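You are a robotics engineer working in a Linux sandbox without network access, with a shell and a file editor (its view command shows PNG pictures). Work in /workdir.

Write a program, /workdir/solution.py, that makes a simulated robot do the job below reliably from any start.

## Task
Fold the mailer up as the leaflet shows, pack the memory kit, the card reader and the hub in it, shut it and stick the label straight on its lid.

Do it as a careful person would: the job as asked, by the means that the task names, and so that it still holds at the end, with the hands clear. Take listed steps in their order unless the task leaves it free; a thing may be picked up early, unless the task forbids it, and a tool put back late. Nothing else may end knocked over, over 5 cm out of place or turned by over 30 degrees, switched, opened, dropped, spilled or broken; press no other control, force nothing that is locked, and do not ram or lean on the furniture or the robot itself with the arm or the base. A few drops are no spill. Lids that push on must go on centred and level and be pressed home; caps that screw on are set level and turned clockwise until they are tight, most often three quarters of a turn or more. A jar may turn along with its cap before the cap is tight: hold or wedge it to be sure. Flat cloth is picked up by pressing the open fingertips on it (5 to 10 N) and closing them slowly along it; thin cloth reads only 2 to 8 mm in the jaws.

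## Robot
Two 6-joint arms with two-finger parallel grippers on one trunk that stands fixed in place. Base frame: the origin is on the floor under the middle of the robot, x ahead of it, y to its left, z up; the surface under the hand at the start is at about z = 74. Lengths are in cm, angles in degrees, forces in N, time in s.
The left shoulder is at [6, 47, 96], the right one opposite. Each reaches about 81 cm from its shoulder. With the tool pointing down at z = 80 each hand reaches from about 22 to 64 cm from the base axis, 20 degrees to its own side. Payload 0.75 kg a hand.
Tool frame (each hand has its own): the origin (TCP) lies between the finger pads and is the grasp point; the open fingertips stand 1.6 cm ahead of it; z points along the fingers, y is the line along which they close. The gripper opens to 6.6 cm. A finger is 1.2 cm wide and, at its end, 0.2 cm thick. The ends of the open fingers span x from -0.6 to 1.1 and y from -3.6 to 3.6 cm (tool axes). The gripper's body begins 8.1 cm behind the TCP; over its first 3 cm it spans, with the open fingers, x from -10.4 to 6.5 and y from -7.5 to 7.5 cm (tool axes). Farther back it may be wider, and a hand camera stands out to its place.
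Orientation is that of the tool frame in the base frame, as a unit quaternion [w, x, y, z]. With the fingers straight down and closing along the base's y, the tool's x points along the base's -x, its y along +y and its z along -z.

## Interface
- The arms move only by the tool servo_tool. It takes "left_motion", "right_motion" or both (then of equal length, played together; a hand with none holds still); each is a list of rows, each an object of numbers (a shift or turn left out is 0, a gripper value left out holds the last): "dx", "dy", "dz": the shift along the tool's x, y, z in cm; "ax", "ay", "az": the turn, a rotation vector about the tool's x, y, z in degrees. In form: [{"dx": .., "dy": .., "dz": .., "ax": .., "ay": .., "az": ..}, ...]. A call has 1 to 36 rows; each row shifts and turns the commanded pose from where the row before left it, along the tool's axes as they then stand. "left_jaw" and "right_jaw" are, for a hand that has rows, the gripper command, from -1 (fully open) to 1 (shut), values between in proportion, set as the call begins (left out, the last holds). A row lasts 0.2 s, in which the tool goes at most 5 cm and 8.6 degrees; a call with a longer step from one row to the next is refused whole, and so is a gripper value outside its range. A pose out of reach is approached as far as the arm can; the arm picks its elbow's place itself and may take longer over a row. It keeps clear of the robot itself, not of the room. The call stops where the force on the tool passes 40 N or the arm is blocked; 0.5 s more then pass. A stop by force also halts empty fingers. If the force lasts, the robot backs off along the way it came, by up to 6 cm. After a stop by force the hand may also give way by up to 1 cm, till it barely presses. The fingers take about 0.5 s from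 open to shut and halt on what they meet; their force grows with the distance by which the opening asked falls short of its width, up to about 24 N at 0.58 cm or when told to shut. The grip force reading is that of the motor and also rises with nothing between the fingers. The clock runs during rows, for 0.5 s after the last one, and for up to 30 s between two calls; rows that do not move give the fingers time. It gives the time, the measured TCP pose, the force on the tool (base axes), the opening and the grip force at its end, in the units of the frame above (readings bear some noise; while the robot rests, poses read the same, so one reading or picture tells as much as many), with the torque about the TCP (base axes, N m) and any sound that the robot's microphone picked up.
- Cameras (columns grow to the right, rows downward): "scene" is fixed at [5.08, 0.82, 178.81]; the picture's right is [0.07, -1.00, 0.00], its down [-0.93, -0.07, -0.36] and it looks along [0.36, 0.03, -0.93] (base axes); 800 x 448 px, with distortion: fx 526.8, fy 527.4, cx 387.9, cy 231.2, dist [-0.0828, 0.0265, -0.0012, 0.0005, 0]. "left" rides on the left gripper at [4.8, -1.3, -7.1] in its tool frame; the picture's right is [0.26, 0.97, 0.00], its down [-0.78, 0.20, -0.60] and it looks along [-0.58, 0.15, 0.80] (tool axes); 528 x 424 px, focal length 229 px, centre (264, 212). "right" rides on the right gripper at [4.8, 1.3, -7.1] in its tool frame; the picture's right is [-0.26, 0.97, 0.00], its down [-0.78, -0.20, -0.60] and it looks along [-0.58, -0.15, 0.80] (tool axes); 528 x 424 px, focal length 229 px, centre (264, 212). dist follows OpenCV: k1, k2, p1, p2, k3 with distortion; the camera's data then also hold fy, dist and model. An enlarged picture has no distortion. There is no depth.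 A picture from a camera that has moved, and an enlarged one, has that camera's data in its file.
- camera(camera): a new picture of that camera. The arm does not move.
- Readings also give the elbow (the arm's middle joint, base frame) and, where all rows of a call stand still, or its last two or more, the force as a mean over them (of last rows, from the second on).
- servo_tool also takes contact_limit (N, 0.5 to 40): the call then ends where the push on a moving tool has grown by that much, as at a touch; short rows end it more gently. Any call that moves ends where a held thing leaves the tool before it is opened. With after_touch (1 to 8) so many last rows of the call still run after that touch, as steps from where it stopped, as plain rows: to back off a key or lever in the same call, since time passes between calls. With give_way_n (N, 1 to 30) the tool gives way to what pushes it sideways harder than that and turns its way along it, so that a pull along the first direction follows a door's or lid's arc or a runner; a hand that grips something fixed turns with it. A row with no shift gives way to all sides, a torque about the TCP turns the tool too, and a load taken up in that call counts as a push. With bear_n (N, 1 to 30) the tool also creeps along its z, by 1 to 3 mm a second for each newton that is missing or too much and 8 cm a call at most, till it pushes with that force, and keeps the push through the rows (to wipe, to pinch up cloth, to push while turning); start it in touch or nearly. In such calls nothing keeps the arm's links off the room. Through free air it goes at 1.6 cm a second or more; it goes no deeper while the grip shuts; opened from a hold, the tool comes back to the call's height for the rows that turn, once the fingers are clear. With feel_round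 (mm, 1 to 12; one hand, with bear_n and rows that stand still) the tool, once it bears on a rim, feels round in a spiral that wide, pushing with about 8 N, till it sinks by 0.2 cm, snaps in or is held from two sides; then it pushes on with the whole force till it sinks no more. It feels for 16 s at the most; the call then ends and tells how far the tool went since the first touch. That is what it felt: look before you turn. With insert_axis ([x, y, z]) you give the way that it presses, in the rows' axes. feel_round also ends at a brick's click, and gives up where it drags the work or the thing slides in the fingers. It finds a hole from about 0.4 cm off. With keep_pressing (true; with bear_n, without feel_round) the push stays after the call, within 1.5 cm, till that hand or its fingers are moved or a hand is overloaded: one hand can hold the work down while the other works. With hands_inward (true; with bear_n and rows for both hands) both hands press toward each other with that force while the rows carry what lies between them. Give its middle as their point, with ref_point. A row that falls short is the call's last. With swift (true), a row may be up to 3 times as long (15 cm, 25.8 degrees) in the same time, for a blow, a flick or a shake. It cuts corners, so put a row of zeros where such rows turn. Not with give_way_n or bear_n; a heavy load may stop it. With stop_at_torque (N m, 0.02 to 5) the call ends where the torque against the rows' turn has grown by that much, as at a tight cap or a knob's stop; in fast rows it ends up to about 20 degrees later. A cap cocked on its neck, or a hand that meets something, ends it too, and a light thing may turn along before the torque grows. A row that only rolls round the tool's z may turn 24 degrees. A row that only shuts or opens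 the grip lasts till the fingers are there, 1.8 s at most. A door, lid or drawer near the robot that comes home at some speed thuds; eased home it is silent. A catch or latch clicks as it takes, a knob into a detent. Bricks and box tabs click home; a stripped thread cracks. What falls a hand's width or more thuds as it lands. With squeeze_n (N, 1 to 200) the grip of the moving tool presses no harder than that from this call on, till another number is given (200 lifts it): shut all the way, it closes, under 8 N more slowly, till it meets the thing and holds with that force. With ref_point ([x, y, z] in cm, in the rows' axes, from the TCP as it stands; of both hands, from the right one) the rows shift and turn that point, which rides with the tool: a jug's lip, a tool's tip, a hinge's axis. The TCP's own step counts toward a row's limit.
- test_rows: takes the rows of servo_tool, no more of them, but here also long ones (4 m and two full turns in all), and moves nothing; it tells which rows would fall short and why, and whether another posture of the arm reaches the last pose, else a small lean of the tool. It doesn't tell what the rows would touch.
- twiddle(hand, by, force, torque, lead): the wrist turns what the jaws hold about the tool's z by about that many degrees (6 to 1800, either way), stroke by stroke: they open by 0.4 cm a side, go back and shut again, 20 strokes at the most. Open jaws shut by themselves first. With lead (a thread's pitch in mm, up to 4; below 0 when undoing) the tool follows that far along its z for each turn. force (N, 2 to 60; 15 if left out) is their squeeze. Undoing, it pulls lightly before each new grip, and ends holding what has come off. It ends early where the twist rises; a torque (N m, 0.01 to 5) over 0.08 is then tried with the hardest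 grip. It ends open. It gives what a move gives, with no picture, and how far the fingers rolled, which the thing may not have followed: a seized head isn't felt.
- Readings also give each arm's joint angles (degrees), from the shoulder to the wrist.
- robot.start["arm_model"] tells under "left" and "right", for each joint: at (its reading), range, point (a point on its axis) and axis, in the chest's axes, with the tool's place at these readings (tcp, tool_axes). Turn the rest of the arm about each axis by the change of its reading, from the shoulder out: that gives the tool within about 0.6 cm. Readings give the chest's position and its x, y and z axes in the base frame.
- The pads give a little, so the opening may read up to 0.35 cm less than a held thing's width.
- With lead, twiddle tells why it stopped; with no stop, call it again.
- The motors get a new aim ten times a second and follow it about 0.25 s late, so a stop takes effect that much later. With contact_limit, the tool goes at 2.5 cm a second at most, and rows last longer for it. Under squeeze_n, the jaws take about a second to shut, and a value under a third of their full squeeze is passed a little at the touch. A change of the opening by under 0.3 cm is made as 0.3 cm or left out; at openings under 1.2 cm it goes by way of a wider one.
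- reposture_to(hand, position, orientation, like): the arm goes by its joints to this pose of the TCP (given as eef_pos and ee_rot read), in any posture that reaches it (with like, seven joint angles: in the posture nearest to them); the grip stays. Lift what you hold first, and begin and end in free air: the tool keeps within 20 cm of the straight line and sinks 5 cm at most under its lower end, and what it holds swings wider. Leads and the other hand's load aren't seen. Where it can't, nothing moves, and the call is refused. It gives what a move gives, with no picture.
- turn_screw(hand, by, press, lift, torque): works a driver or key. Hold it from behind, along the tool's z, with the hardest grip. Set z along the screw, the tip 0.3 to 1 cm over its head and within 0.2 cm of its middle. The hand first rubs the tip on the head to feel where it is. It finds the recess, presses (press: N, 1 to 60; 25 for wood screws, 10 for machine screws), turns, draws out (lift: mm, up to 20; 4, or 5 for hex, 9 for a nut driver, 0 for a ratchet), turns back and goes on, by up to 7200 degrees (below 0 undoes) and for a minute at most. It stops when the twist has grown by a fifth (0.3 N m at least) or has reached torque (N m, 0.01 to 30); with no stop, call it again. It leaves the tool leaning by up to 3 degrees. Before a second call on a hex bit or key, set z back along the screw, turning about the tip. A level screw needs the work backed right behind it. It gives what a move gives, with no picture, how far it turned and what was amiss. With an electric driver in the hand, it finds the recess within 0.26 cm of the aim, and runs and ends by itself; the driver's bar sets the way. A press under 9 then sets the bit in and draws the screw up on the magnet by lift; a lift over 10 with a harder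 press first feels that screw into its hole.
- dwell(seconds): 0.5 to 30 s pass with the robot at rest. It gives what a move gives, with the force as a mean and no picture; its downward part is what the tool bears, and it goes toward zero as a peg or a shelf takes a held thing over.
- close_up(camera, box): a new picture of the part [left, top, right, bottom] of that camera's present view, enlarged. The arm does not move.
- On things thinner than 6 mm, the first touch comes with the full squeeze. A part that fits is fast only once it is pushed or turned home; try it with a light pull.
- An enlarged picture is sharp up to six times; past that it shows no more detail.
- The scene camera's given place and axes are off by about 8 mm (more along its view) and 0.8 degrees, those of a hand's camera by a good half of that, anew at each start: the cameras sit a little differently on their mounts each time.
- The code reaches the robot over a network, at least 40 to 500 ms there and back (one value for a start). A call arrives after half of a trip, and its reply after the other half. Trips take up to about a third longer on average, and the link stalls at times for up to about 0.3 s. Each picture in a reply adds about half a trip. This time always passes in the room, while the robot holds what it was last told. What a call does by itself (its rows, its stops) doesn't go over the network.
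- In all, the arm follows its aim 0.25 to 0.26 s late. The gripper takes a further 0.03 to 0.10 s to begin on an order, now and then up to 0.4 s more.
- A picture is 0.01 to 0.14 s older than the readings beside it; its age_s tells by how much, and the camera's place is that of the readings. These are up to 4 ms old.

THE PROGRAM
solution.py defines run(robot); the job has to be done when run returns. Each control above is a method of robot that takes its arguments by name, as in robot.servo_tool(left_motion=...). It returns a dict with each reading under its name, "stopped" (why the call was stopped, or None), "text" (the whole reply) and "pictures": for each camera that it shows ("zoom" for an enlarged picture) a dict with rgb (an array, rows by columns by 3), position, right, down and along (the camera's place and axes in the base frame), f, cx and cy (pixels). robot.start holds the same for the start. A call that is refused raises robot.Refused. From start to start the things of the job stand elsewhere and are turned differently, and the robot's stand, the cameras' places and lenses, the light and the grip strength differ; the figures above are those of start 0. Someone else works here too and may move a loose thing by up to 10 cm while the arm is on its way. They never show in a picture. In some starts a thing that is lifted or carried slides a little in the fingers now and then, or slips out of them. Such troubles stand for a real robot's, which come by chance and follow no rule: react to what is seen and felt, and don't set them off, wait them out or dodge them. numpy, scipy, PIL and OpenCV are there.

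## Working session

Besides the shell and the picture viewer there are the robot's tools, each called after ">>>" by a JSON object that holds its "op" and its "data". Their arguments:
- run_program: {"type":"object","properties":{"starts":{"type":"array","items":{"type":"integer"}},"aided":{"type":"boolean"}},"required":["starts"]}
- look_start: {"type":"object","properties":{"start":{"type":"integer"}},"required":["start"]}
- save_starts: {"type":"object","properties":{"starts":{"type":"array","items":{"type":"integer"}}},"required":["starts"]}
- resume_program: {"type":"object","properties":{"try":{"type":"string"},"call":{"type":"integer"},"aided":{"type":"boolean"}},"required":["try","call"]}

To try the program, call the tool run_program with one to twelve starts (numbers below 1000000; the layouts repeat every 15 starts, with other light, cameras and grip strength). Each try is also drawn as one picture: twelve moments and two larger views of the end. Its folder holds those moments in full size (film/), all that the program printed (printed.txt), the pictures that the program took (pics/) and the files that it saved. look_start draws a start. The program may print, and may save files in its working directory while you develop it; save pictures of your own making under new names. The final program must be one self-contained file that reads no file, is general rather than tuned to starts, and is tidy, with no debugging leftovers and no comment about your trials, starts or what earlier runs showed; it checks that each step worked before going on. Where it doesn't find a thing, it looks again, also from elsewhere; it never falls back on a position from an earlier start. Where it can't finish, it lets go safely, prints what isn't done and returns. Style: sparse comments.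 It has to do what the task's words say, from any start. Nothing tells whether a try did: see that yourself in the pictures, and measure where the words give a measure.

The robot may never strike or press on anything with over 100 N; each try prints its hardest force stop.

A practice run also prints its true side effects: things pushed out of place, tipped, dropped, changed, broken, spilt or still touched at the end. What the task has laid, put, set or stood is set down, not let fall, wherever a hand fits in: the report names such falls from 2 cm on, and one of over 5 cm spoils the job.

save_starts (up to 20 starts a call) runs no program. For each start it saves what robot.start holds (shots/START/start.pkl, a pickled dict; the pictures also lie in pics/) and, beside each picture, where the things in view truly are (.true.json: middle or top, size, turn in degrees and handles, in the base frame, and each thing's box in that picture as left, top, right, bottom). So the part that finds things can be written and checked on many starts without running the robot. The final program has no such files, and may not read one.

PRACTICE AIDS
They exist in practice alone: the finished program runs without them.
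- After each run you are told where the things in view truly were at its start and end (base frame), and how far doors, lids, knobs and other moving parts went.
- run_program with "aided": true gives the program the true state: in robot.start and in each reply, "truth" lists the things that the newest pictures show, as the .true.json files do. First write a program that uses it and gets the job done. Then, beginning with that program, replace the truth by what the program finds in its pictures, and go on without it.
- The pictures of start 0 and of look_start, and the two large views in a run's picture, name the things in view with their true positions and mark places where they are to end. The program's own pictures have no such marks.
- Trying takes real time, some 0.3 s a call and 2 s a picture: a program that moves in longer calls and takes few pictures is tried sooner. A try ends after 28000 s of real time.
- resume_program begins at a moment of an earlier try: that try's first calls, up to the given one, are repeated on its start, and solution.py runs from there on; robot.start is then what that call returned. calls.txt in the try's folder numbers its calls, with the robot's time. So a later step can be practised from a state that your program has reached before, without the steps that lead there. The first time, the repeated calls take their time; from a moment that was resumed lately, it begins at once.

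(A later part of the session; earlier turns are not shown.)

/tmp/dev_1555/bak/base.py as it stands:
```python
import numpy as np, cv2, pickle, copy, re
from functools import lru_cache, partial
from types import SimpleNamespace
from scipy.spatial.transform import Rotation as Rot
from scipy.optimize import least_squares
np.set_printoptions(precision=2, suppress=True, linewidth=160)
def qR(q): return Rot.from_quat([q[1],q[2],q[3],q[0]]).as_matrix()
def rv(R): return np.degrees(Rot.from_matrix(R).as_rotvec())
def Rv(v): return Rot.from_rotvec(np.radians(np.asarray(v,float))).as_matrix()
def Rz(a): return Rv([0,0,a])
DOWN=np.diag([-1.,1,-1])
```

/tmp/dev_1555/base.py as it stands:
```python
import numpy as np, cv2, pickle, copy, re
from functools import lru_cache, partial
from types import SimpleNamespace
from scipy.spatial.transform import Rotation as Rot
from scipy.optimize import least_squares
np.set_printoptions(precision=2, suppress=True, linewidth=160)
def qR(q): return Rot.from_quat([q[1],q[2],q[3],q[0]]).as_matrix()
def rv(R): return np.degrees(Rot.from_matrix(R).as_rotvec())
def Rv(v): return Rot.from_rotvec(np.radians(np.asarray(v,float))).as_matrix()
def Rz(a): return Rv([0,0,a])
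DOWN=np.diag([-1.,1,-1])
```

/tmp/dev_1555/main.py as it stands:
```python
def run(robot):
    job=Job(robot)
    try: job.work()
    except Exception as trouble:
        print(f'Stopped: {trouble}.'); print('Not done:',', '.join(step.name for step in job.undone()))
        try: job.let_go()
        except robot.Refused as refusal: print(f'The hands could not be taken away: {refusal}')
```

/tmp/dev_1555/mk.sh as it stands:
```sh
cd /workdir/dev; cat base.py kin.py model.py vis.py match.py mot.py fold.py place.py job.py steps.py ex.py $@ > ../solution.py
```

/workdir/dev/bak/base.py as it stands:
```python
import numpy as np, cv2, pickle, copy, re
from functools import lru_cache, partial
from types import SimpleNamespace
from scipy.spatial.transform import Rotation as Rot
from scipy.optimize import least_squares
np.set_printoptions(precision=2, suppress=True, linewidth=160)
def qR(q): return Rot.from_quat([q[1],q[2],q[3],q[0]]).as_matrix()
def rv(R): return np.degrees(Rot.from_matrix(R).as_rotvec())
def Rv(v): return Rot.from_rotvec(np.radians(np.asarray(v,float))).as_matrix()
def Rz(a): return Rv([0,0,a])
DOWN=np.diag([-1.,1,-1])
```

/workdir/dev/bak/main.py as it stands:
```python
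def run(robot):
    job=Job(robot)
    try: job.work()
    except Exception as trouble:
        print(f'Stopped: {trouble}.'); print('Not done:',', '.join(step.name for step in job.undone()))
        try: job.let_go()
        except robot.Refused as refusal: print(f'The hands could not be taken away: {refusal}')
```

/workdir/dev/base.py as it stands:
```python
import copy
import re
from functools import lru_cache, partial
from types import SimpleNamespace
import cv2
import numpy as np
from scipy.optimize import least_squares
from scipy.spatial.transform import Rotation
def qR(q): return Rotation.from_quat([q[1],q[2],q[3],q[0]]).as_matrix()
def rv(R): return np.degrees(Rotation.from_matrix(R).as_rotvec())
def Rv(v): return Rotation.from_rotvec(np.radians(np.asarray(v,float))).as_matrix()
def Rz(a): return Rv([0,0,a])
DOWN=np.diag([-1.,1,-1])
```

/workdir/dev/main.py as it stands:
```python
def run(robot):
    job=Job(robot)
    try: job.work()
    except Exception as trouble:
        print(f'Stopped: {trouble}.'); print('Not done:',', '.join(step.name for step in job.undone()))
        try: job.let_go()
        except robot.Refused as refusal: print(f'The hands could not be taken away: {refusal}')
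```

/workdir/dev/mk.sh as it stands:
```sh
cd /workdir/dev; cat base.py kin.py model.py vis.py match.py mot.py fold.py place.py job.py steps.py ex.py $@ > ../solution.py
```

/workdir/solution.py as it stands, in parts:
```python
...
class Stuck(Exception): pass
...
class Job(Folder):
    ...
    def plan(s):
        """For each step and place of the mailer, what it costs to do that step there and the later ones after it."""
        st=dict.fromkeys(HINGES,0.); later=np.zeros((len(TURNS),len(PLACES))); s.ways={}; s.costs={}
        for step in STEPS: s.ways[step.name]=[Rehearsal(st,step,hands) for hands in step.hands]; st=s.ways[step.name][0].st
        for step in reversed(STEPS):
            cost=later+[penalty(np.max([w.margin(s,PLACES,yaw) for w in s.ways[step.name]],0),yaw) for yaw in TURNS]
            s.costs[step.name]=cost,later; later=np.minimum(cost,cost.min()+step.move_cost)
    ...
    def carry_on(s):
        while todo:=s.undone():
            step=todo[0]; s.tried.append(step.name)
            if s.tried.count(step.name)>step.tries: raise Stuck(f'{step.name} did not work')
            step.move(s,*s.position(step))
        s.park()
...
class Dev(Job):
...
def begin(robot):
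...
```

```bash
cd /workdir/dev; cat > cfg.py <<'E'
ORACLE=False; RESUME=['120_start166']; MORE=1
def step_aside(s,o): raise Stuck('test')
Dev.step_aside=step_aside
def Job_(robot):
    j=begin(robot); j.work=lambda:(j.plan(),j.carry_on()); return j
E
sed 's/job=Job(robot)/job=Job_(robot)/' main.py > /tmp/main_t.py; sh mk.sh cfg.py /tmp/main_t.py; tail -8 ../solution.py
```

```text
    j=begin(robot); j.work=lambda:(j.plan(),j.carry_on()); return j
def run(robot):
    job=Job_(robot)
    try: job.work()
    except Exception as trouble:
        print(f'Stopped: {trouble}.'); print('Not done:',', '.join(step.name for step in job.undone()))
        try: job.let_go()
        except robot.Refused as refusal: print(f'The hands could not be taken away: {refusal}')
```

>>> {"op": "resume_program", "data": {"try": "runs/120_start166", "call": 645}}

```text
start 166: the program ran to its end; ended at 1150 s after 3 calls; force stops 0; side effects: none; picture: runs/123_start166/film.png
truly, at the start (base frame, cm): mailer middle [36.8, 7.6, 74.1], turned -113.0 degrees; memory kit middle [42.1, 39.2, 75.2], turned 92.0 degrees; mailer inside top [37.2, 7.4, 74.3], turned -113.0 degrees; card reader middle [49.7, 39.4, 75.2], turned 92.0 degrees; hub middle [57.3, 39.6, 75.2], turned 92.0 degrees; label middle [43.1, -29.7, 81.5], turned -119.0 degrees; mailer left inner wall middle [44.5, 25.7, 74.1], turned to 0.0 degrees (shut 90.0, open 0.0); mailer left wall top middle [43.1, 22.5, 74.1], turned to 0.0 degrees (shut 90.0, open 0.0); mailer left front ear middle [33.4, 21.4, 74.1], turned to -0.0 degrees (shut 90.0, open 0.0); order tray middle [49.7, 39.4, 74.4], turned 92.0 degrees; mailer left outer wall middle [41.7, 19.2, 74.1], turned to -0.0 degrees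 (shut 90.0, open 0.0); mailer right front ear middle [24.5, 0.4, 74.1], turned to -0.0 degrees (shut 90.0, open 0.0); mailer right outer wall middle [31.9, -4.0, 74.1], turned to -0.0 degrees (shut 90.0, open 0.0); mailer right wall top middle [30.5, -7.3, 74.1], turned to 0.0 degrees (shut 90.0, open 0.0); mailer right inner wall middle [29.1, -10.6, 74.1], turned to 0.0 degrees (shut 90.0, open 0.0); mailer left back ear middle [49.1, 14.8, 74.1], turned to 0.0 degrees (shut 90.0, open 0.0)
truly, at the end (base frame, cm): mailer middle [36.9, 11.7, 74.1], turned -90.0 degrees; card reader middle [36.7, 11.9, 76.7], turned 91.0 degrees; hub middle [36.4, 12.0, 78.3], turned 91.0 degrees; label middle [43.1, -29.7, 81.5], turned -119.0 degrees; mailer right lid wing middle [43.8, 3.6, 86.3], turned to 91.6 degrees (shut 90.0, open 0.0); mailer left lid wing middle [43.7, 19.9, 86.2], turned to 92.2 degrees (shut 90.0, open 0.0); mailer right wall top middle [37.0, 2.7, 80.6], turned to 94.5 degrees (shut 90.0, open 0.0); mailer left wall top middle [36.8, 20.7, 80.6], turned to 94.7 degrees (shut 90.0, open 0.0); mailer right outer wall middle [37.0, 2.4, 77.4], turned to 89.6 degrees (shut 90.0, open 0.0); mailer right front ear middle [33.9, 2.7, 77.3], turned to 89.5 degrees (shut 90.0, open 0.0); mailer left outer wall middle [36.8, 21.1, 77.4], turned to 89.6 degrees (shut 90.0, open 0.0); mailer right inner wall middle [37.0, 3.1, 77.4], turned to 84.8 degrees (shut 90.0, open 0.0); mailer left front ear middle [33.8, 20.7, 77.3], turned to 89.5 degrees (shut 90.0, open 0.0); mailer left inner wall middle [36.8, 20.3, 77.4], turned to 84.7 degrees (shut 90.0, open 0.0); mailer right back ear middle [40.0, 2.7, 77.3], turned to 89.5 degrees (shut 90.0, open 0.0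); mailer left back ear middle [39.9, 20.7, 77.3], turned to 89.5 degrees (shut 90.0, open 0.0)
truly, parts that move: mailer left inner wall turns from 90 (shut) to 0 (open) degrees: 0 at the start, 0 to 84.7 on the way, 84.7 at the end; mailer left wall top turns from 90 (shut) to 0 (open) degrees: 0 at the start, 0 to 94.7 on the way, 94.7 at the end; mailer left front ear turns from 90 (shut) to 0 (open) degrees: -0 at the start, -0 to 89.5 on the way, 89.5 at the end; mailer left outer wall turns from 90 (shut) to 0 (open) degrees: -0 at the start, -0 to 89.6 on the way, 89.6 at the end; mailer right front ear turns from 90 (shut) to 0 (open) degrees: -0 at the start, -0 to 89.5 on the way, 89.5 at the end; mailer right outer wall turns from 90 (shut) to 0 (open) degrees: -0 at the start, -0 to 89.6 on the way, 89.6 at the end; mailer right wall top turns from 90 (shut) to 0 (open) degrees: 0 at the start, 0 to 94.5 on the way, 94.5 at the end; mailer right inner wall turns from 90 (shut) to 0 (open) degrees: 0 at the start, 0 to 84.8 on the way, 84.8 at the end
Stopped: Can't get local object 'Job_.<locals>.<lambda>'.
Not done: shutting the lid, sticking the label on
```

```bash
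cd /workdir/dev; cat > cfg.py <<'E'
ORACLE=False; RESUME=['120_start166']; MORE=1
def step_aside(s,o): raise Stuck('test')
Dev.step_aside=step_aside; Dev.work=lambda s:(s.plan(),s.carry_on()); Job_=begin
E
sh mk.sh cfg.py /tmp/main_t.py
```

```text
(no output)
```

>>> {"op": "resume_program", "data": {"try": "runs/120_start166", "call": 645}}

```text
start 166: the program ran to its end; ended at 1173 s after 11 calls; force stops 0; side effects: none; picture: runs/124_start166/film.png
truly, at the start (base frame, cm): mailer middle [36.8, 7.6, 74.1], turned -113.0 degrees; memory kit middle [42.1, 39.2, 75.2], turned 92.0 degrees; mailer inside top [37.2, 7.4, 74.3], turned -113.0 degrees; card reader middle [49.7, 39.4, 75.2], turned 92.0 degrees; hub middle [57.3, 39.6, 75.2], turned 92.0 degrees; label middle [43.1, -29.7, 81.5], turned -119.0 degrees; mailer left inner wall middle [44.5, 25.7, 74.1], turned to 0.0 degrees (shut 90.0, open 0.0); mailer left wall top middle [43.1, 22.5, 74.1], turned to 0.0 degrees (shut 90.0, open 0.0); mailer left front ear middle [33.4, 21.4, 74.1], turned to -0.0 degrees (shut 90.0, open 0.0); order tray middle [49.7, 39.4, 74.4], turned 92.0 degrees; mailer left outer wall middle [41.7, 19.2, 74.1], turned to -0.0 degrees (shut 90.0, open 0.0); mailer right front ear middle [24.5, 0.4, 74.1], turned to -0.0 degrees (shut 90.0, open 0.0); mailer right outer wall middle [31.9, -4.0, 74.1], turned to -0.0 degrees (shut 90.0, open 0.0); mailer right wall top middle [30.5, -7.3, 74.1], turned to 0.0 degrees (shut 90.0, open 0.0); mailer right inner wall middle [29.1, -10.6, 74.1], turned to 0.0 degrees (shut 90.0, open 0.0); mailer left back ear middle [49.1, 14.8, 74.1], turned to 0.0 degrees (shut 90.0, open 0.0)
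truly, at the end (base frame, cm): mailer middle [34.3, 11.8, 74.1], turned -86.0 degrees; card reader middle [34.3, 11.9, 76.7], turned 93.0 degrees; hub middle [34.0, 12.0, 78.3], turned 93.0 degrees; label middle [43.1, -29.7, 81.5], turned -119.0 degrees; mailer tuck flap middle [34.7, 11.8, 91.6], turned to 64.8 degrees (shut 90.0, open 0.0); mailer lid middle [38.5, 12.0, 85.8], turned to 10.2 degrees (shut 90.0, open 0.0); mailer right lid wing middle [36.7, 3.8, 85.3], turned to 91.4 degrees (shut 90.0, open 0.0); mailer left lid wing middle [35.7, 20.0, 85.3], turned to 92.2 degrees (shut 90.0, open 0.0); mailer right wall top middle [34.8, 2.8, 80.6], turned to 94.1 degrees (shut 90.0, open 0.0); mailer right outer wall middle [34.9, 2.4, 77.4], turned to 89.6 degrees (shut 90.0, open 0.0); mailer right inner wall middle [34.8, 3.1, 77.4], turned to 85.3 degrees (shut 90.0, open 0.0); mailer right front ear middle [31.8, 2.6, 77.3], turned to 89.8 degrees (shut 90.0, open 0.0); mailer back wall middle [39.6, 12.1, 77.4], turned to 91.1 degrees (shut 90.0, open 0.0); mailer right back ear middle [37.8, 3.0, 77.2], turned to 89.5 degrees (shut 90.0, open 0.0); mailer left wall top middle [33.7, 20.8, 80.6], turned to 94.7 degrees (shut 90.0, open 0.0); mailer front wall middle [28.9, 11.4, 77.4], turned to 89.9 degrees (shut 90.0, open 0.0)
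truly, parts that move: mailer left inner wall turns from 90 (shut) to 0 (open) degrees: 0 at the start, 0 to 84.7 on the way, 84.7 at the end; mailer left wall top turns from 90 (shut) to 0 (open) degrees: 0 at the start, 0 to 94.7 on the way, 94.7 at the end; mailer left front ear turns from 90 (shut) to 0 (open) degrees: -0 at the start, -0 to 89.5 on the way, 89.5 at the end; mailer left outer wall turns from 90 (shut) to 0 (open) degrees: -0 at the start, -0 to 89.6 on the way, 89.6 at the end; mailer right front ear turns from 90 (shut) to 0 (open) degrees: -0 at the start, -0 to 90.1 on the way, 89.8 at the end; mailer right outer wall turns from 90 (shut) to 0 (open) degrees: -0 at the start, -0 to 90.4 on the way, 89.6 at the end; mailer right wall top turns from 90 (shut) to 0 (open) degrees: 0 at the start, 0 to 94.5 on the way, 94.1 at the end; mailer right inner wall turns from 90 (shut) to 0 (open) degrees: 0 at the start, 0 to 85.3 on the way, 85.3 at the end
Stopped: test.
Not done: shutting the lid, sticking the label on
```

```bash
cd /workdir/dev; echo "ORACLE=False" > cfg.py; python fmt.py; cp final.py ../solution.py; cp final.py final_v1.py; cp base.py kin.py model.py vis.py match.py mot.py fold.py place.py job.py steps.py main.py ex.py bak/; grep -n "open(\|pickle\|truth\|#" ../solution.py; awk 'length>120' ../solution.py | wc -l
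```

```text
2374 lines 103657 chars
38:# Kinematics
106:# The shapes of the mailer and the hands
209:# Vision
712:# Motion
979:# Folding
1705:# Where the mailer is to lie
1811:# The job
0
```

>>> {"op": "run_program", "data": {"starts": [180,181,182,183,184,185,186,187,188,190,191,193]}}

```text
start 180: the program ran to its end; ended at 1308 s after 679 calls; force stops 1, the hardest at 49 N; side effects: none; picture: runs/125_start180/film.png
truly, at the start (base frame, cm): mailer middle [33.1, 8.8, 74.1], turned -71.0 degrees; memory kit middle [41.6, 40.1, 75.2], turned 67.0 degrees; mailer inside top [33.4, 8.9, 74.3], turned -71.0 degrees; card reader middle [48.6, 37.1, 75.2], turned 67.0 degrees; hub middle [55.6, 34.1, 75.2], turned 67.0 degrees; label middle [46.4, -39.5, 81.5], turned -59.0 degrees; order tray middle [48.6, 37.1, 74.4], turned 67.0 degrees; mailer right outer wall middle [37.1, -3.1, 74.1], turned to -0.0 degrees (shut 90.0, open 0.0); mailer right wall top middle [38.2, -6.5, 74.1], turned to 0.0 degrees (shut 90.0, open 0.0); mailer left lid wing middle [45.9, 24.3, 74.1], turned to 0.0 degrees (shut 90.0, open 0.0); mailer right front ear middle [28.6, -4.7, 74.1], turned to -0.0 degrees (shut 90.0, open 0.0); mailer right inner wall middle [39.4, -9.9, 74.1], turned to 0.0 degrees (shut 90.0, open 0.0); mailer left back ear middle [37.5, 22.3, 74.1], turned to 0.0 degrees (shut 90.0, open 0.0); mailer right back ear middle [44.8, 0.8, 74.1], turned to 0.0 degrees (shut 90.0, open 0.0); mailer left inner wall middle [26.8, 27.5, 74.1], turned to 0.0 degrees (shut 90.0, open 0.0); mailer front wall middle [24.9, 6.1, 74.1], turned to 0.0 degrees (shut 90.0, open 0.0)
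truly, at the end (base frame, cm): mailer middle [32.8, 5.7, 74.1], turned -87.0 degrees; memory kit middle [41.6, 40.1, 75.2], turned 67.0 degrees; mailer inside top [33.2, 5.8, 74.3], turned -87.0 degrees; card reader middle [48.6, 37.1, 75.2], turned 67.0 degrees; label middle [46.4, -39.5, 81.5], turned -59.0 degrees; mailer left inner wall middle [32.2, 16.1, 81.1], turned to 72.2 degrees (shut 90.0, open 0.0); mailer left wall top middle [32.0, 19.1, 79.6], turned to 34.8 degrees (shut 90.0, open 0.0); mailer right lid wing middle [43.0, -4.3, 84.5], turned to -0.9 degrees (shut 90.0, open 0.0); mailer left lid wing middle [41.7, 16.9, 84.5], turned to 0.1 degrees (shut 90.0, open 0.0); mailer right front ear middle [30.0, -4.0, 77.5], turned to 76.3 degrees (shut 90.0, open 0.0); mailer left front ear middle [28.9, 14.5, 77.5], turned to 89.4 degrees (shut 90.0, open 0.0); mailer left outer wall middle [32.1, 17.1, 76.7], turned to 52.0 degrees (shut 90.0, open 0.0); mailer right back ear middle [36.7, -3.1, 77.5], turned to 89.0 degrees (shut 90.0, open 0.0); mailer left back ear middle [35.6, 15.0, 77.5], turned to 87.9 degrees (shut 90.0, open 0.0); mailer right wall top middle [33.7, -10.4, 74.2], turned to 0.0 degrees (shut 90.0, open 0.0); mailer right inner wall middle [33.9, -13.9, 74.2], turned to -0.0 degrees (shut 90.0, open 0.0)
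truly, parts that move: mailer right outer wall turns from 90 (shut) to 0 (open) degrees: -0 at the start, -0 to 0.9 on the way, 0.2 at the end; mailer right wall top turns from 90 (shut) to 0 (open) degrees: 0 at the start, 0 to 0.1 on the way, 0 at the end; mailer left lid wing turns from 90 (shut) to 0 (open) degrees: 0 at the start, 0 to 0.1 on the way, 0.1 at the end; mailer right front ear turns from 90 (shut) to 0 (open) degrees: -0 at the start, -23.4 to 170.7 on the way, 76.3 at the end; mailer right inner wall turns from 90 (shut) to 0 (open) degrees: 0 at the start, 0 to 0 on the way, -0 at the end; mailer left back ear turns from 90 (shut) to 0 (open) degrees: 0 at the start, -47.6 to 172 on the way, 87.9 at the end; mailer right back ear turns from 90 (shut) to 0 (open) degrees: 0 at the start, -77.6 to 163.8 on the way, 89 at the end; mailer left inner wall turns from 90 (shut) to 0 (open) degrees: 0 at the start, 0 to 124.5 on the way, 72.2 at the end
Stopped: locking the left side wall did not work.
Not done: locking the left side wall, locking the right side wall, folding the right wing, folding the left wing, folding the flap, packing the memory kit, packing the card reader, packing the hub, shutting the lid, sticking the label on

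start 181: the program ran to its end; ended at 1318 s after 735 calls; force stops 0; side effects: none; picture: runs/125_start181/film.png
truly, at the start (base frame, cm): mailer middle [36.8, 7.6, 74.1], turned -113.0 degrees; memory kit middle [42.1, 39.2, 75.2], turned 92.0 degrees; mailer inside top [37.2, 7.4, 74.3], turned -113.0 degrees; card reader middle [49.7, 39.4, 75.2], turned 92.0 degrees; hub middle [57.3, 39.6, 75.2], turned 92.0 degrees; label middle [43.1, -29.7, 81.5], turned -119.0 degrees; mailer right front ear middle [24.5, 0.4, 74.1], turned to -0.0 degrees (shut 90.0, open 0.0); mailer right outer wall middle [31.9, -4.0, 74.1], turned to -0.0 degrees (shut 90.0, open 0.0); mailer right wall top middle [30.5, -7.3, 74.1], turned to 0.0 degrees (shut 90.0, open 0.0); mailer front wall middle [28.9, 10.9, 74.1], turned to 0.0 degrees (shut 90.0, open 0.0); mailer right inner wall middle [29.1, -10.6, 74.1], turned to 0.0 degrees (shut 90.0, open 0.0); mailer right back ear middle [40.2, -6.2, 74.1], turned to 0.0 degrees (shut 90.0, open 0.0); mailer back wall middle [44.8, 4.2, 74.1], turned to -0.0 degrees (shut 90.0, open 0.0); mailer left front ear middle [33.4, 21.4, 74.1], turned to -0.0 degrees (shut 90.0, open 0.0); mailer left inner wall middle [44.5, 25.7, 74.1], turned to 0.0 degrees (shut 90.0, open 0.0); mailer left wall top middle [43.1, 22.5, 74.1], turned to 0.0 degrees (shut 90.0, open 0.0)
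truly, at the end (base frame, cm): mailer middle [34.8, 9.4, 74.1], turned -90.0 degrees; label middle [35.2, 8.5, 80.6], turned -90.0 degrees; mailer left wall top middle [34.8, 18.5, 80.6], turned to 93.9 degrees (shut 90.0, open 0.0); mailer right wall top middle [34.9, 0.4, 80.6], turned to 93.8 degrees (shut 90.0, open 0.0); mailer right outer wall middle [34.9, 0.1, 77.4], turned to 89.6 degrees (shut 90.0, open 0.0); mailer left outer wall middle [34.8, 18.8, 77.4], turned to 89.6 degrees (shut 90.0, open 0.0); mailer right lid wing middle [35.0, 1.3, 78.0], turned to 90.0 degrees (shut 90.0, open 0.0); mailer left lid wing middle [34.9, 17.6, 78.0], turned to 91.4 degrees (shut 90.0, open 0.0); mailer right inner wall middle [34.9, 0.8, 77.4], turned to 85.5 degrees (shut 90.0, open 0.0); mailer left inner wall middle [34.8, 18.1, 77.4], turned to 85.5 degrees (shut 90.0, open 0.0); mailer lid middle [34.9, 9.4, 80.4], turned to 91.5 degrees (shut 90.0, open 0.0); mailer front wall middle [29.4, 9.4, 77.4], turned to 89.4 degrees (shut 90.0, open 0.0); mailer back wall middle [40.2, 9.5, 77.4], turned to 91.0 degrees (shut 90.0, open 0.0); order tray middle [49.7, 39.4, 74.4], turned 92.0 degrees; label feeder middle [46.8, -31.8, 77.7], turned -119.0 degrees
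truly, parts that move: mailer right front ear turns from 90 (shut) to 0 (open) degrees: -0 at the start, -21.9 to 172 on the way, 89.5 at the end; mailer right outer wall turns from 90 (shut) to 0 (open) degrees: -0 at the start, -0 to 90.4 on the way, 89.6 at the end; mailer right wall top turns from 90 (shut) to 0 (open) degrees: 0 at the start, -0.3 to 98.9 on the way, 93.8 at the end; mailer front wall turns from 90 (shut) to 0 (open) degrees: 0 at the start, 0 to 144.4 on the way, 89.4 at the end; mailer right inner wall turns from 90 (shut) to 0 (open) degrees: 0 at the start, -0.1 to 102.6 on the way, 85.5 at the end; mailer right back ear turns from 90 (shut) to 0 (open) degrees: 0 at the start, -76.5 to 159.9 on the way, 89.5 at the end; mailer back wall turns from 90 (shut) to 0 (open) degrees: -0 at the start, -0 to 113.6 on the way, 91 at the end; mailer left front ear turns from 90 (shut) to 0 (open) degrees: -0 at the start, -21.9 to 171 on the way, 89.5 at the end

start 182: the program ran to its end; ended at 1504 s after 743 calls; force stops 0; side effects: none; picture: runs/125_start182/film.png
truly, at the start (base frame, cm): mailer middle [32.4, 0.1, 74.1], turned -94.0 degrees; memory kit middle [29.1, 39.7, 75.2], turned 102.0 degrees; mailer inside top [32.8, 0.1, 74.3], turned -94.0 degrees; card reader middle [36.6, 41.2, 75.2], turned 102.0 degrees; hub middle [44.0, 42.7, 75.2], turned 102.0 degrees; label middle [35.8, -39.3, 81.5], turned -52.0 degrees; mailer front wall middle [23.8, 0.8, 74.1], turned to 0.0 degrees (shut 90.0, open 0.0); mailer right front ear middle [23.0, -10.5, 74.1], turned to -0.0 degrees (shut 90.0, open 0.0); mailer right outer wall middle [31.4, -12.4, 74.1], turned to -0.0 degrees (shut 90.0, open 0.0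); mailer back wall middle [41.1, -0.5, 74.1], turned to -0.0 degrees (shut 90.0, open 0.0); mailer left front ear middle [24.8, 12.2, 74.1], turned to -0.0 degrees (shut 90.0, open 0.0); mailer left outer wall middle [33.4, 12.7, 74.1], turned to -0.0 degrees (shut 90.0, open 0.0); mailer right wall top middle [31.1, -16.0, 74.1], turned to 0.0 degrees (shut 90.0, open 0.0); mailer right back ear middle [40.0, -11.9, 74.1], turned to 0.0 degrees (shut 90.0, open 0.0); mailer left back ear middle [41.8, 10.8, 74.1], turned to 0.0 degrees (shut 90.0, open 0.0); mailer left wall top middle [33.7, 16.3, 74.1], turned to 0.0 degrees (shut 90.0, open 0.0)
truly, at the end (base frame, cm): mailer middle [34.2, 8.8, 74.1], turned -88.0 degrees; label middle [34.1, 8.0, 80.6], turned -86.0 degrees; mailer right wall top middle [34.6, -0.2, 80.7], turned to 89.8 degrees (shut 90.0, open 0.0); mailer left wall top middle [33.8, 17.8, 80.6], turned to 93.7 degrees (shut 90.0, open 0.0); mailer right outer wall middle [34.6, -0.6, 77.4], turned to 89.6 degrees (shut 90.0, open 0.0); mailer left outer wall middle [33.8, 18.1, 77.4], turned to 89.6 degrees (shut 90.0, open 0.0); mailer right lid wing middle [34.7, 0.6, 78.0], turned to 90.9 degrees (shut 90.0, open 0.0); mailer right inner wall middle [34.6, 0.1, 77.5], turned to 89.6 degrees (shut 90.0, open 0.0); mailer left lid wing middle [34.0, 16.8, 78.0], turned to 93.1 degrees (shut 90.0, open 0.0); mailer left inner wall middle [33.9, 17.4, 77.4], turned to 85.7 degrees (shut 90.0, open 0.0); mailer lid middle [34.3, 8.8, 80.4], turned to 91.5 degrees (shut 90.0, open 0.0); mailer front wall middle [28.8, 8.6, 77.4], turned to 89.4 degrees (shut 90.0, open 0.0); order tray middle [36.6, 41.2, 74.4], turned 102.0 degrees; mailer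 back wall middle [39.6, 9.0, 77.4], turned to 91.0 degrees (shut 90.0, open 0.0); label feeder middle [39.2, -36.6, 77.7], turned -52.0 degrees
truly, parts that move: mailer front wall turns from 90 (shut) to 0 (open) degrees: 0 at the start, 0 to 142 on the way, 89.4 at the end; mailer right front ear turns from 90 (shut) to 0 (open) degrees: -0 at the start, -14.5 to 172 on the way, 89.5 at the end; mailer right outer wall turns from 90 (shut) to 0 (open) degrees: -0 at the start, -0 to 90.5 on the way, 89.6 at the end; mailer back wall turns from 90 (shut) to 0 (open) degrees: -0 at the start, -0 to 111 on the way, 91 at the end; mailer left front ear turns from 90 (shut) to 0 (open) degrees: -0 at the start, -14.5 to 170.1 on the way, 89.5 at the end; mailer left outer wall turns from 90 (shut) to 0 (open) degrees: -0 at the start, -0.8 to 90.6 on the way, 89.6 at the end; mailer right wall top turns from 90 (shut) to 0 (open) degrees: 0 at the start, -0.3 to 98.4 on the way, 89.8 at the end; mailer right back ear turns from 90 (shut) to 0 (open) degrees: 0 at the start, -76.3 to 163.1 on the way, 90.1 at the end

start 183: the program ran to its end; ended at 1327 s after 742 calls; force stops 0; side effects: none; picture: runs/125_start183/film.png
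truly, at the start (base frame, cm): mailer middle [35.4, 11.3, 74.1], turned -87.0 degrees; memory kit middle [45.4, 42.0, 75.2], turned 82.0 degrees; mailer inside top [35.8, 11.3, 74.3], turned -87.0 degrees; card reader middle [52.9, 40.9, 75.2], turned 82.0 degrees; hub middle [60.5, 39.9, 75.2], turned 82.0 degrees; label middle [32.9, -32.3, 81.5], turned -95.0 degrees; mailer left inner wall middle [34.5, 31.0, 74.1], turned to 0.0 degrees (shut 90.0, open 0.0); order tray middle [52.9, 40.9, 74.4], turned 82.0 degrees; mailer left wall top middle [34.6, 27.5, 74.1], turned to 0.0 degrees (shut 90.0, open 0.0); mailer right front ear middle [27.4, -0.4, 74.1], turned to -0.0 degrees (shut 90.0, open 0.0); mailer left outer wall middle [34.8, 23.9, 74.1], turned to -0.0 degrees (shut 90.0, open 0.0); mailer right outer wall middle [35.9, -1.3, 74.1], turned to -0.0 degrees (shut 90.0, open 0.0); mailer right wall top middle [36.1, -4.8, 74.1], turned to 0.0 degrees (shut 90.0, open 0.0); mailer right inner wall middle [36.2, -8.4, 74.1], turned to 0.0 degrees (shut 90.0, open 0.0); mailer left back ear middle [43.3, 23.1, 74.1], turned to 0.0 degrees (shut 90.0, open 0.0); mailer front wall middle [26.7, 10.9, 74.1], turned to 0.0 degrees (shut 90.0, open 0.0)
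truly, at the end (base frame, cm): mailer middle [34.5, 9.1, 74.1], turned -89.0 degrees; label middle [34.2, 8.5, 80.6], turned -89.0 degrees; mailer right wall top middle [34.6, 0.1, 80.6], turned to 93.8 degrees (shut 90.0, open 0.0); mailer left wall top middle [34.3, 18.1, 80.7], turned to 82.0 degrees (shut 90.0, open 0.0); mailer right outer wall middle [34.6, -0.2, 77.4], turned to 89.6 degrees (shut 90.0, open 0.0); mailer right lid wing middle [34.8, 0.9, 78.0], turned to 90.6 degrees (shut 90.0, open 0.0); mailer left outer wall middle [34.3, 18.5, 77.4], turned to 89.6 degrees (shut 90.0, open 0.0); mailer right inner wall middle [34.6, 0.5, 77.4], turned to 85.5 degrees (shut 90.0, open 0.0); mailer left lid wing middle [34.5, 17.2, 78.0], turned to 91.7 degrees (shut 90.0, open 0.0); mailer left inner wall middle [34.3, 17.7, 77.5], turned to 97.3 degrees (shut 90.0, open 0.0); mailer lid middle [34.5, 9.1, 80.4], turned to 91.5 degrees (shut 90.0, open 0.0); mailer front wall middle [29.0, 9.0, 77.4], turned to 89.4 degrees (shut 90.0, open 0.0); mailer back wall middle [39.8, 9.2, 77.4], turned to 91.0 degrees (shut 90.0, open 0.0); label feeder middle [37.1, -32.7, 77.7], turned -95.0 degrees; order tray middle [52.9, 40.9, 74.4], turned 82.0 degrees
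truly, parts that move: mailer left inner wall turns from 90 (shut) to 0 (open) degrees: 0 at the start, 0 to 106.2 on the way, 97.3 at the end; mailer left wall top turns from 90 (shut) to 0 (open) degrees: 0 at the start, 0 to 99.3 on the way, 82 at the end; mailer right front ear turns from 90 (shut) to 0 (open) degrees: -0 at the start, -20.6 to 172 on the way, 89.5 at the end; mailer left outer wall turns from 90 (shut) to 0 (open) degrees: -0 at the start, -0 to 90.4 on the way, 89.6 at the end; mailer right outer wall turns from 90 (shut) to 0 (open) degrees: -0 at the start, -0.2 to 90.4 on the way, 89.6 at the end; mailer right wall top turns from 90 (shut) to 0 (open) degrees: 0 at the start, 0 to 98.5 on the way, 93.8 at the end; mailer right inner wall turns from 90 (shut) to 0 (open) degrees: 0 at the start, 0 to 103.2 on the way, 85.5 at the end; mailer left back ear turns from 90 (shut) to 0 (open) degrees: 0 at the start, -78.2 to 164.5 on the way, 89.5 at the end

start 184: the program ran to its end; ended at 1286 s after 735 calls; force stops 0; side effects: none; picture: runs/125_start184/film.png
truly, at the start (base frame, cm): mailer middle [37.6, 14.1, 74.1], turned -63.0 degrees; memory kit middle [42.9, 51.1, 75.2], turned -125.0 degrees; mailer inside top [38.0, 14.3, 74.3], turned -63.0 degrees; card reader middle [36.7, 55.5, 75.2], turned -125.0 degrees; hub middle [30.5, 59.9, 75.2], turned -125.0 degrees; label middle [43.3, -23.1, 81.5], turned -122.0 degrees; mailer right front ear middle [35.3, 0.1, 74.1], turned to -0.0 degrees (shut 90.0, open 0.0); mailer front wall middle [30.0, 10.1, 74.1], turned to 0.0 degrees (shut 90.0, open 0.0); mailer right outer wall middle [43.4, 2.9, 74.1], turned to -0.0 degrees (shut 90.0, open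 0.0); mailer right wall top middle [45.1, -0.3, 74.1], turned to 0.0 degrees (shut 90.0, open 0.0); mailer right inner wall middle [46.7, -3.4, 74.1], turned to 0.0 degrees (shut 90.0, open 0.0); mailer left front ear middle [24.8, 20.3, 74.1], turned to -0.0 degrees (shut 90.0, open 0.0); mailer right back ear middle [50.4, 7.9, 74.1], turned to 0.0 degrees (shut 90.0, open 0.0); mailer left inner wall middle [28.6, 31.6, 74.1], turned to 0.0 degrees (shut 90.0, open 0.0); mailer left wall top middle [30.2, 28.5, 74.1], turned to 0.0 degrees (shut 90.0, open 0.0); mailer left back ear middle [40.0, 28.1, 74.1], turned to 0.0 degrees (shut 90.0, open 0.0)
truly, at the end (base frame, cm): mailer middle [32.2, 7.5, 74.1], turned -84.0 degrees; label middle [32.1, 7.0, 80.6], turned -83.0 degrees; mailer right wall top middle [33.2, -1.5, 80.6], turned to 93.9 degrees (shut 90.0, open 0.0); mailer left wall top middle [31.2, 16.4, 80.6], turned to 94.6 degrees (shut 90.0, open 0.0); mailer right outer wall middle [33.3, -1.8, 77.4], turned to 89.6 degrees (shut 90.0, open 0.0); mailer right lid wing middle [33.3, -0.7, 78.0], turned to 89.3 degrees (shut 90.0, open 0.0); mailer left outer wall middle [31.2, 16.8, 77.4], turned to 89.6 degrees (shut 90.0, open 0.0); mailer right inner wall middle [33.2, -1.1, 77.4], turned to 85.5 degrees (shut 90.0, open 0.0); mailer left lid wing middle [31.5, 15.6, 78.0], turned to 91.4 degrees (shut 90.0, open 0.0); mailer left inner wall middle [31.3, 16.1, 77.4], turned to 84.8 degrees (shut 90.0, open 0.0); mailer lid middle [32.3, 7.5, 80.4], turned to 91.5 degrees (shut 90.0, open 0.0); mailer front wall middle [26.8, 6.9, 77.4], turned to 89.4 degrees (shut 90.0, open 0.0); mailer tuck flap middle [27.1, 6.9, 77.3], turned to 88.1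 degrees (shut 90.0, open 0.0); mailer back wall middle [37.6, 8.1, 77.4], turned to 91.0 degrees (shut 90.0, open 0.0); label feeder middle [47.0, -25.3, 77.7], turned -122.0 degrees; order tray middle [36.7, 55.5, 74.4], turned -125.0 degrees
truly, parts that move: mailer right front ear turns from 90 (shut) to 0 (open) degrees: -0 at the start, -8.5 to 172 on the way, 89.5 at the end; mailer front wall turns from 90 (shut) to 0 (open) degrees: 0 at the start, 0 to 139 on the way, 89.4 at the end; mailer right outer wall turns from 90 (shut) to 0 (open) degrees: -0 at the start, -1.1 to 90.4 on the way, 89.6 at the end; mailer right wall top turns from 90 (shut) to 0 (open) degrees: 0 at the start, 0 to 98.4 on the way, 93.9 at the end; mailer right inner wall turns from 90 (shut) to 0 (open) degrees: 0 at the start, -0.1 to 104.1 on the way, 85.5 at the end; mailer left front ear turns from 90 (shut) to 0 (open) degrees: -0 at the start, -8.5 to 166.1 on the way, 89.5 at the end; mailer right back ear turns from 90 (shut) to 0 (open) degrees: 0 at the start, -49.5 to 162.7 on the way, 89.5 at the end; mailer left inner wall turns from 90 (shut) to 0 (open) degrees: 0 at the start, 0 to 100.4 on the way, 84.8 at the end

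start 185: the program ran to its end; ended at 1416 s after 722 calls; force stops 1, the hardest at 40 N; side effects: none; picture: runs/125_start185/film.png
truly, at the start (base frame, cm): mailer middle [34.3, 8.9, 74.1], turned -129.0 degrees; memory kit middle [45.7, 40.2, 75.2], turned 146.0 degrees; mailer inside top [34.6, 8.6, 74.3], turned -129.0 degrees; card reader middle [50.0, 46.5, 75.2], turned 146.0 degrees; hub middle [54.2, 52.8, 75.2], turned 146.0 degrees; label middle [45.6, -25.8, 81.5], turned -100.0 degrees; mailer right outer wall middle [26.4, -1.0, 74.1], turned to -0.0 degrees (shut 90.0, open 0.0); mailer right wall top middle [24.2, -3.8, 74.1], turned to 0.0 degrees (shut 90.0, open 0.0); mailer right back ear middle [33.8, -5.3, 74.1], turned to 0.0 degrees (shut 90.0, open 0.0); mailer right front ear middle [20.5, 5.3, 74.1], turned to -0.0 degrees (shut 90.0, open 0.0); mailer right inner wall middle [22.0, -6.5, 74.1], turned to 0.0 degrees (shut 90.0, open 0.0); mailer back wall middle [41.0, 3.5, 74.1], turned to -0.0 degrees (shut 90.0, open 0.0); mailer front wall middle [27.5, 14.3, 74.1], turned to 0.0 degrees (shut 90.0, open 0.0); mailer right lid wing middle [41.0, -10.1, 74.1], turned to 0.0 degrees (shut 90.0, open 0.0); mailer lid middle [47.7, -1.8, 74.1], turned to -0.0 degrees (shut 90.0, open 0.0); mailer left outer wall middle [42.1, 18.7, 74.1], turned to -0.0 degrees (shut 90.0, open 0.0)
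truly, at the end (base frame, cm): mailer middle [32.5, 7.5, 74.1], turned -84.0 degrees; label middle [33.1, 6.5, 80.6], turned -83.0 degrees; mailer left wall top middle [31.6, 16.5, 80.6], turned to 93.7 degrees (shut 90.0, open 0.0); mailer right wall top middle [33.4, -1.5, 80.6], turned to 94.0 degrees (shut 90.0, open 0.0); mailer left outer wall middle [31.6, 16.8, 77.4], turned to 89.6 degrees (shut 90.0, open 0.0); mailer right outer wall middle [33.5, -1.8, 77.4], turned to 89.6 degrees (shut 90.0, open 0.0); mailer left lid wing middle [31.8, 15.6, 78.0], turned to 92.1 degrees (shut 90.0, open 0.0); mailer right lid wing middle [33.5, -0.6, 78.0], turned to 91.1 degrees (shut 90.0, open 0.0); mailer left inner wall middle [31.6, 16.1, 77.4], turned to 85.6 degrees (shut 90.0, open 0.0); mailer right inner wall middle [33.4, -1.1, 77.4], turned to 85.4 degrees (shut 90.0, open 0.0); mailer lid middle [32.6, 7.5, 80.4], turned to 91.5 degrees (shut 90.0, open 0.0); mailer front wall middle [27.1, 6.9, 77.4], turned to 89.4 degrees (shut 90.0, open 0.0); mailer tuck flap middle [27.4, 7.0, 77.3], turned to 88.1 degrees (shut 90.0, open 0.0); mailer back wall middle [37.8, 8.0, 77.4], turned to 91.0 degrees (shut 90.0, open 0.0); label feeder middle [49.8, -26.5, 77.7], turned -100.0 degrees; order tray middle [50.0, 46.5, 74.4], turned 146.0 degrees
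truly, parts that move: mailer right outer wall turns from 90 (shut) to 0 (open) degrees: -0 at the start, -0 to 90.4 on the way, 89.6 at the end; mailer right wall top turns from 90 (shut) to 0 (open) degrees: 0 at the start, 0 to 98.6 on the way, 94 at the end; mailer right back ear turns from 90 (shut) to 0 (open) degrees: 0 at the start, -41.2 to 162.6 on the way, 89.5 at the end; mailer right front ear turns from 90 (shut) to 0 (open) degrees: -0 at the start, -47.5 to 165 on the way, 89.5 at the end; mailer right inner wall turns from 90 (shut) to 0 (open) degrees: 0 at the start, -0.1 to 102.4 on the way, 85.4 at the end; mailer back wall turns from 90 (shut) to 0 (open) degrees: -0 at the start, -0 to 116.7 on the way, 91 at the end; mailer front wall turns from 90 (shut) to 0 (open) degrees: 0 at the start, 0 to 152.1 on the way, 89.4 at the end; mailer right lid wing turns from 90 (shut) to 0 (open) degrees: 0 at the start, 0 to 172 on the way, 91.1 at the end

start 186: the program ran to its end; ended at 1634 s after 757 calls; force stops 0; side effects: none; picture: runs/125_start186/film.png
truly, at the start (base frame, cm): mailer middle [32.5, 14.2, 74.1], turned -88.0 degrees; memory kit middle [53.7, 45.1, 75.2], turned -117.0 degrees; mailer inside top [32.9, 14.2, 74.3], turned -88.0 degrees; card reader middle [47.0, 48.5, 75.2], turned -117.0 degrees; hub middle [40.2, 52.0, 75.2], turned -117.0 degrees; label middle [34.1, -28.1, 81.5], turned -103.0 degrees; mailer right front ear middle [24.5, 2.5, 74.1], turned to -0.0 degrees (shut 90.0, open 0.0); mailer right outer wall middle [33.0, 1.6, 74.1], turned to -0.0 degrees (shut 90.0, open 0.0); mailer right wall top middle [33.2, -2.0, 74.1], turned to 0.0 degrees (shut 90.0, open 0.0);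 mailer right inner wall middle [33.3, -5.5, 74.1], turned to 0.0 degrees (shut 90.0, open 0.0); mailer front wall middle [23.9, 13.8, 74.1], turned to 0.0 degrees (shut 90.0, open 0.0); mailer right back ear middle [41.5, 3.2, 74.1], turned to 0.0 degrees (shut 90.0, open 0.0); mailer back wall middle [41.2, 14.5, 74.1], turned to -0.0 degrees (shut 90.0, open 0.0); mailer right lid wing middle [50.1, 4.3, 74.1], turned to 0.0 degrees (shut 90.0, open 0.0); mailer left front ear middle [23.6, 25.2, 74.1], turned to -0.0 degrees (shut 90.0, open 0.0); mailer left outer wall middle [32.0, 26.8, 74.1], turned to -0.0 degrees (shut 90.0, open 0.0)
truly, at the end (base frame, cm): mailer middle [34.8, 9.0, 74.1], turned -91.0 degrees; label middle [34.9, 8.2, 80.6], turned -91.0 degrees; mailer left wall top middle [34.9, 18.0, 80.7], turned to 88.8 degrees (shut 90.0, open 0.0); mailer right wall top middle [34.7, 0.0, 80.6], turned to 93.8 degrees (shut 90.0, open 0.0); mailer left outer wall middle [34.9, 18.4, 77.4], turned to 89.6 degrees (shut 90.0, open 0.0); mailer right outer wall middle [34.7, -0.3, 77.4], turned to 89.6 degrees (shut 90.0, open 0.0); mailer left lid wing middle [35.1, 17.1, 78.0], turned to 93.0 degrees (shut 90.0, open 0.0); mailer right lid wing middle [34.9, 0.9, 78.0], turned to 92.6 degrees (shut 90.0, open 0.0); mailer left inner wall middle [34.9, 17.7, 77.5], turned to 90.6 degrees (shut 90.0, open 0.0); mailer right inner wall middle [34.7, 0.4, 77.4], turned to 85.5 degrees (shut 90.0, open 0.0); mailer lid middle [34.9, 9.0, 80.4], turned to 91.5 degrees (shut 90.0, open 0.0); mailer front wall middle [29.4, 9.1, 77.4], turned to 89.4 degrees (shut 90.0, open 0.0); mailer back wall middle [40.2, 9.0, 77.4], turned to 91.0 degrees (shut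 90.0, open 0.0); label feeder middle [38.3, -29.0, 77.7], turned -103.0 degrees; order tray middle [47.0, 48.5, 74.4], turned -117.0 degrees
truly, parts that move: mailer right front ear turns from 90 (shut) to 0 (open) degrees: -0 at the start, -14 to 168.5 on the way, 89.5 at the end; mailer right outer wall turns from 90 (shut) to 0 (open) degrees: -0 at the start, -0.1 to 90.4 on the way, 89.6 at the end; mailer right wall top turns from 90 (shut) to 0 (open) degrees: 0 at the start, -0.2 to 99.6 on the way, 93.8 at the end; mailer right inner wall turns from 90 (shut) to 0 (open) degrees: 0 at the start, -0.1 to 109.5 on the way, 85.5 at the end; mailer front wall turns from 90 (shut) to 0 (open) degrees: 0 at the start, 0 to 141.7 on the way, 89.4 at the end; mailer right back ear turns from 90 (shut) to 0 (open) degrees: 0 at the start, -41.8 to 161.6 on the way, 89.8 at the end; mailer back wall turns from 90 (shut) to 0 (open) degrees: -0 at the start, -0 to 114.3 on the way, 91 at the end; mailer right lid wing turns from 90 (shut) to 0 (open) degrees: 0 at the start, 0 to 172 on the way, 92.6 at the end

start 187: the program ran to its end; ended at 1449 s after 798 calls; force stops 0; side effects: none; picture: runs/125_start187/film.png
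truly, at the start (base frame, cm): mailer middle [36.1, 14.9, 74.1], turned -90.0 degrees; memory kit middle [53.7, 51.6, 75.2], turned 0.0 degrees; mailer inside top [36.5, 14.9, 74.3], turned -90.0 degrees; card reader middle [53.7, 44.0, 75.2], turned 0.0 degrees; hub middle [53.7, 36.4, 75.2], turned 0.0 degrees; label middle [38.8, -26.5, 81.5], turned -66.0 degrees; mailer right front ear middle [27.6, 3.5, 74.1], turned to -0.0 degrees (shut 90.0, open 0.0); mailer right wall top middle [36.1, -1.3, 74.1], turned to 0.0 degrees (shut 90.0, open 0.0); mailer right outer wall middle [36.1, 2.3, 74.1], turned to -0.0 degrees (shut 90.0, open 0.0); mailer right inner wall middle [36.1, -4.8, 74.1], turned to 0.0 degrees (shut 90.0, open 0.0); mailer front wall middle [27.4, 14.9, 74.1], turned to 0.0 degrees (shut 90.0, open 0.0); mailer right back ear middle [44.6, 3.5, 74.1], turned to 0.0 degrees (shut 90.0, open 0.0); mailer left inner wall middle [36.1, 34.6, 74.1], turned to 0.0 degrees (shut 90.0, open 0.0); mailer back wall middle [44.7, 14.9, 74.1], turned to -0.0 degrees (shut 90.0, open 0.0); mailer left wall top middle [36.1, 31.1, 74.1], turned to 0.0 degrees (shut 90.0, open 0.0); order tray middle [53.7, 44.0, 74.4], turned 0.0 degrees
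truly, at the end (base frame, cm): mailer middle [35.2, 9.1, 74.1], turned -89.0 degrees; label middle [35.4, 8.3, 80.6], turned -90.0 degrees; mailer right wall top middle [35.3, 0.1, 80.6], turned to 93.8 degrees (shut 90.0, open 0.0); mailer left wall top middle [35.1, 18.1, 80.6], turned to 93.6 degrees (shut 90.0, open 0.0); mailer right outer wall middle [35.3, -0.3, 77.4], turned to 89.6 degrees (shut 90.0, open 0.0); mailer right lid wing middle [35.5, 0.9, 78.0], turned to 90.4 degrees (shut 90.0, open 0.0); mailer left outer wall middle [35.1, 18.4, 77.4], turned to 89.6 degrees (shut 90.0, open 0.0); mailer left lid wing middle [35.2, 17.2, 78.0], turned to 91.7 degrees (shut 90.0, open 0.0); mailer right inner wall middle [35.3, 0.4, 77.4], turned to 85.5 degrees (shut 90.0, open 0.0); mailer left inner wall middle [35.1, 17.7, 77.4], turned to 85.7 degrees (shut 90.0, open 0.0); mailer lid middle [35.2, 9.1, 80.4], turned to 91.5 degrees (shut 90.0, open 0.0); mailer front wall middle [29.8, 9.0, 77.4], turned to 89.4 degrees (shut 90.0, open 0.0); label feeder middle [42.7, -24.7, 77.7], turned -66.0 degrees; mailer back wall middle [40.5, 9.2, 77.4], turned to 91.0 degrees (shut 90.0, open 0.0); order tray middle [53.7, 44.0, 74.4], turned 0.0 degrees; slim drive middle [46.5, -23.5, 53.4], turned -90.0 degrees
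truly, parts that move: mailer right front ear turns from 90 (shut) to 0 (open) degrees: -0 at the start, -14.7 to 170.2 on the way, 89.5 at the end; mailer right wall top turns from 90 (shut) to 0 (open) degrees: 0 at the start, -0.2 to 99.3 on the way, 93.8 at the end; mailer right outer wall turns from 90 (shut) to 0 (open) degrees: -0 at the start, -0.6 to 90.4 on the way, 89.6 at the end; mailer right inner wall turns from 90 (shut) to 0 (open) degrees: 0 at the start, -0.1 to 109.7 on the way, 85.5 at the end; mailer front wall turns from 90 (shut) to 0 (open) degrees: 0 at the start, 0 to 142.1 on the way, 89.4 at the end; mailer right back ear turns from 90 (shut) to 0 (open) degrees: 0 at the start, -40.7 to 162.7 on the way, 89.5 at the end; mailer left inner wall turns from 90 (shut) to 0 (open) degrees: 0 at the start, 0 to 105.5 on the way, 85.7 at the end; mailer back wall turns from 90 (shut) to 0 (open) degrees: -0 at the start, -0 to 114.1 on the way, 91 at the end

start 188: the program ran to its end; ended at 1228 s after 719 calls; force stops 0; side effects: none; picture: runs/125_start188/film.png
truly, at the start (base frame, cm): mailer middle [37.3, -8.7, 74.1], turned -109.0 degrees; memory kit middle [52.2, 21.3, 75.2], turned 172.0 degrees; mailer inside top [37.7, -8.9, 74.3], turned -109.0 degrees; card reader middle [53.2, 28.8, 75.2], turned 172.0 degrees; hub middle [54.2, 36.3, 75.2], turned 172.0 degrees; label middle [42.3, -41.3, 81.5], turned -69.0 degrees; mailer right outer wall middle [33.3, -20.7, 74.1], turned to -0.0 degrees (shut 90.0, open 0.0); mailer right back ear middle [41.7, -22.2, 74.1], turned to 0.0 degrees (shut 90.0, open 0.0); mailer left inner wall middle [43.6, 10.0, 74.1], turned to 0.0 degrees (shut 90.0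, open 0.0); mailer back wall middle [45.5, -11.5, 74.1], turned to -0.0 degrees (shut 90.0, open 0.0); mailer right wall top middle [32.1, -24.1, 74.1], turned to 0.0 degrees (shut 90.0, open 0.0); mailer left wall top middle [42.4, 6.6, 74.1], turned to 0.0 degrees (shut 90.0, open 0.0); mailer left front ear middle [32.8, 4.8, 74.1], turned to -0.0 degrees (shut 90.0, open 0.0); mailer right front ear middle [25.6, -16.8, 74.1], turned to -0.0 degrees (shut 90.0, open 0.0); mailer left outer wall middle [41.3, 3.2, 74.1], turned to -0.0 degrees (shut 90.0, open 0.0); mailer right inner wall middle [31.0, -27.4, 74.1], turned to 0.0 degrees (shut 90.0, open 0.0)
truly, at the end (base frame, cm): label middle [34.0, 8.5, 80.6], turned -88.0 degrees; mailer left wall top middle [33.6, 18.4, 80.6], turned to 94.0 degrees (shut 90.0, open 0.0); mailer right wall top middle [34.2, 0.3, 80.6], turned to 93.8 degrees (shut 90.0, open 0.0); mailer left outer wall middle [33.6, 18.7, 77.4], turned to 89.6 degrees (shut 90.0, open 0.0); mailer right outer wall middle [34.2, 0.0, 77.4], turned to 89.6 degrees (shut 90.0, open 0.0); mailer left lid wing middle [33.8, 17.5, 78.0], turned to 91.0 degrees (shut 90.0, open 0.0); mailer right lid wing middle [34.3, 1.1, 78.0], turned to 89.3 degrees (shut 90.0, open 0.0); mailer left inner wall middle [33.6, 18.0, 77.4], turned to 85.3 degrees (shut 90.0, open 0.0); mailer right inner wall middle [34.2, 0.7, 77.4], turned to 85.6 degrees (shut 90.0, open 0.0); mailer lid middle [34.0, 9.4, 80.4], turned to 91.5 degrees (shut 90.0, open 0.0); mailer front wall middle [28.5, 9.2, 77.4], turned to 89.4 degrees (shut 90.0, open 0.0); mailer back wall middle [39.3, 9.5, 77.4], turned to 91.0 degrees (shut 90.0, open 0.0); order tray middle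 [53.2, 28.8, 74.4], turned 172.0 degrees; label feeder middle [46.3, -39.8, 77.7], turned -69.0 degrees
truly, parts that move: mailer right outer wall turns from 90 (shut) to 0 (open) degrees: -0 at the start, -0 to 90.4 on the way, 89.6 at the end; mailer right back ear turns from 90 (shut) to 0 (open) degrees: 0 at the start, -77.4 to 161.3 on the way, 89.5 at the end; mailer left inner wall turns from 90 (shut) to 0 (open) degrees: 0 at the start, 0 to 99.4 on the way, 85.3 at the end; mailer back wall turns from 90 (shut) to 0 (open) degrees: -0 at the start, -0 to 109.7 on the way, 91 at the end; mailer right wall top turns from 90 (shut) to 0 (open) degrees: 0 at the start, -0.7 to 99.7 on the way, 93.8 at the end; mailer left wall top turns from 90 (shut) to 0 (open) degrees: 0 at the start, -0.7 to 99.2 on the way, 94 at the end; mailer left front ear turns from 90 (shut) to 0 (open) degrees: -0 at the start, -40.4 to 172 on the way, 89.5 at the end; mailer right front ear turns from 90 (shut) to 0 (open) degrees: -0 at the start, -40.4 to 167.4 on the way, 89.5 at the end

start 190: the program ran to its end; ended at 1382 s after 730 calls; force stops 0; side effects: none; picture: runs/125_start190/film.png
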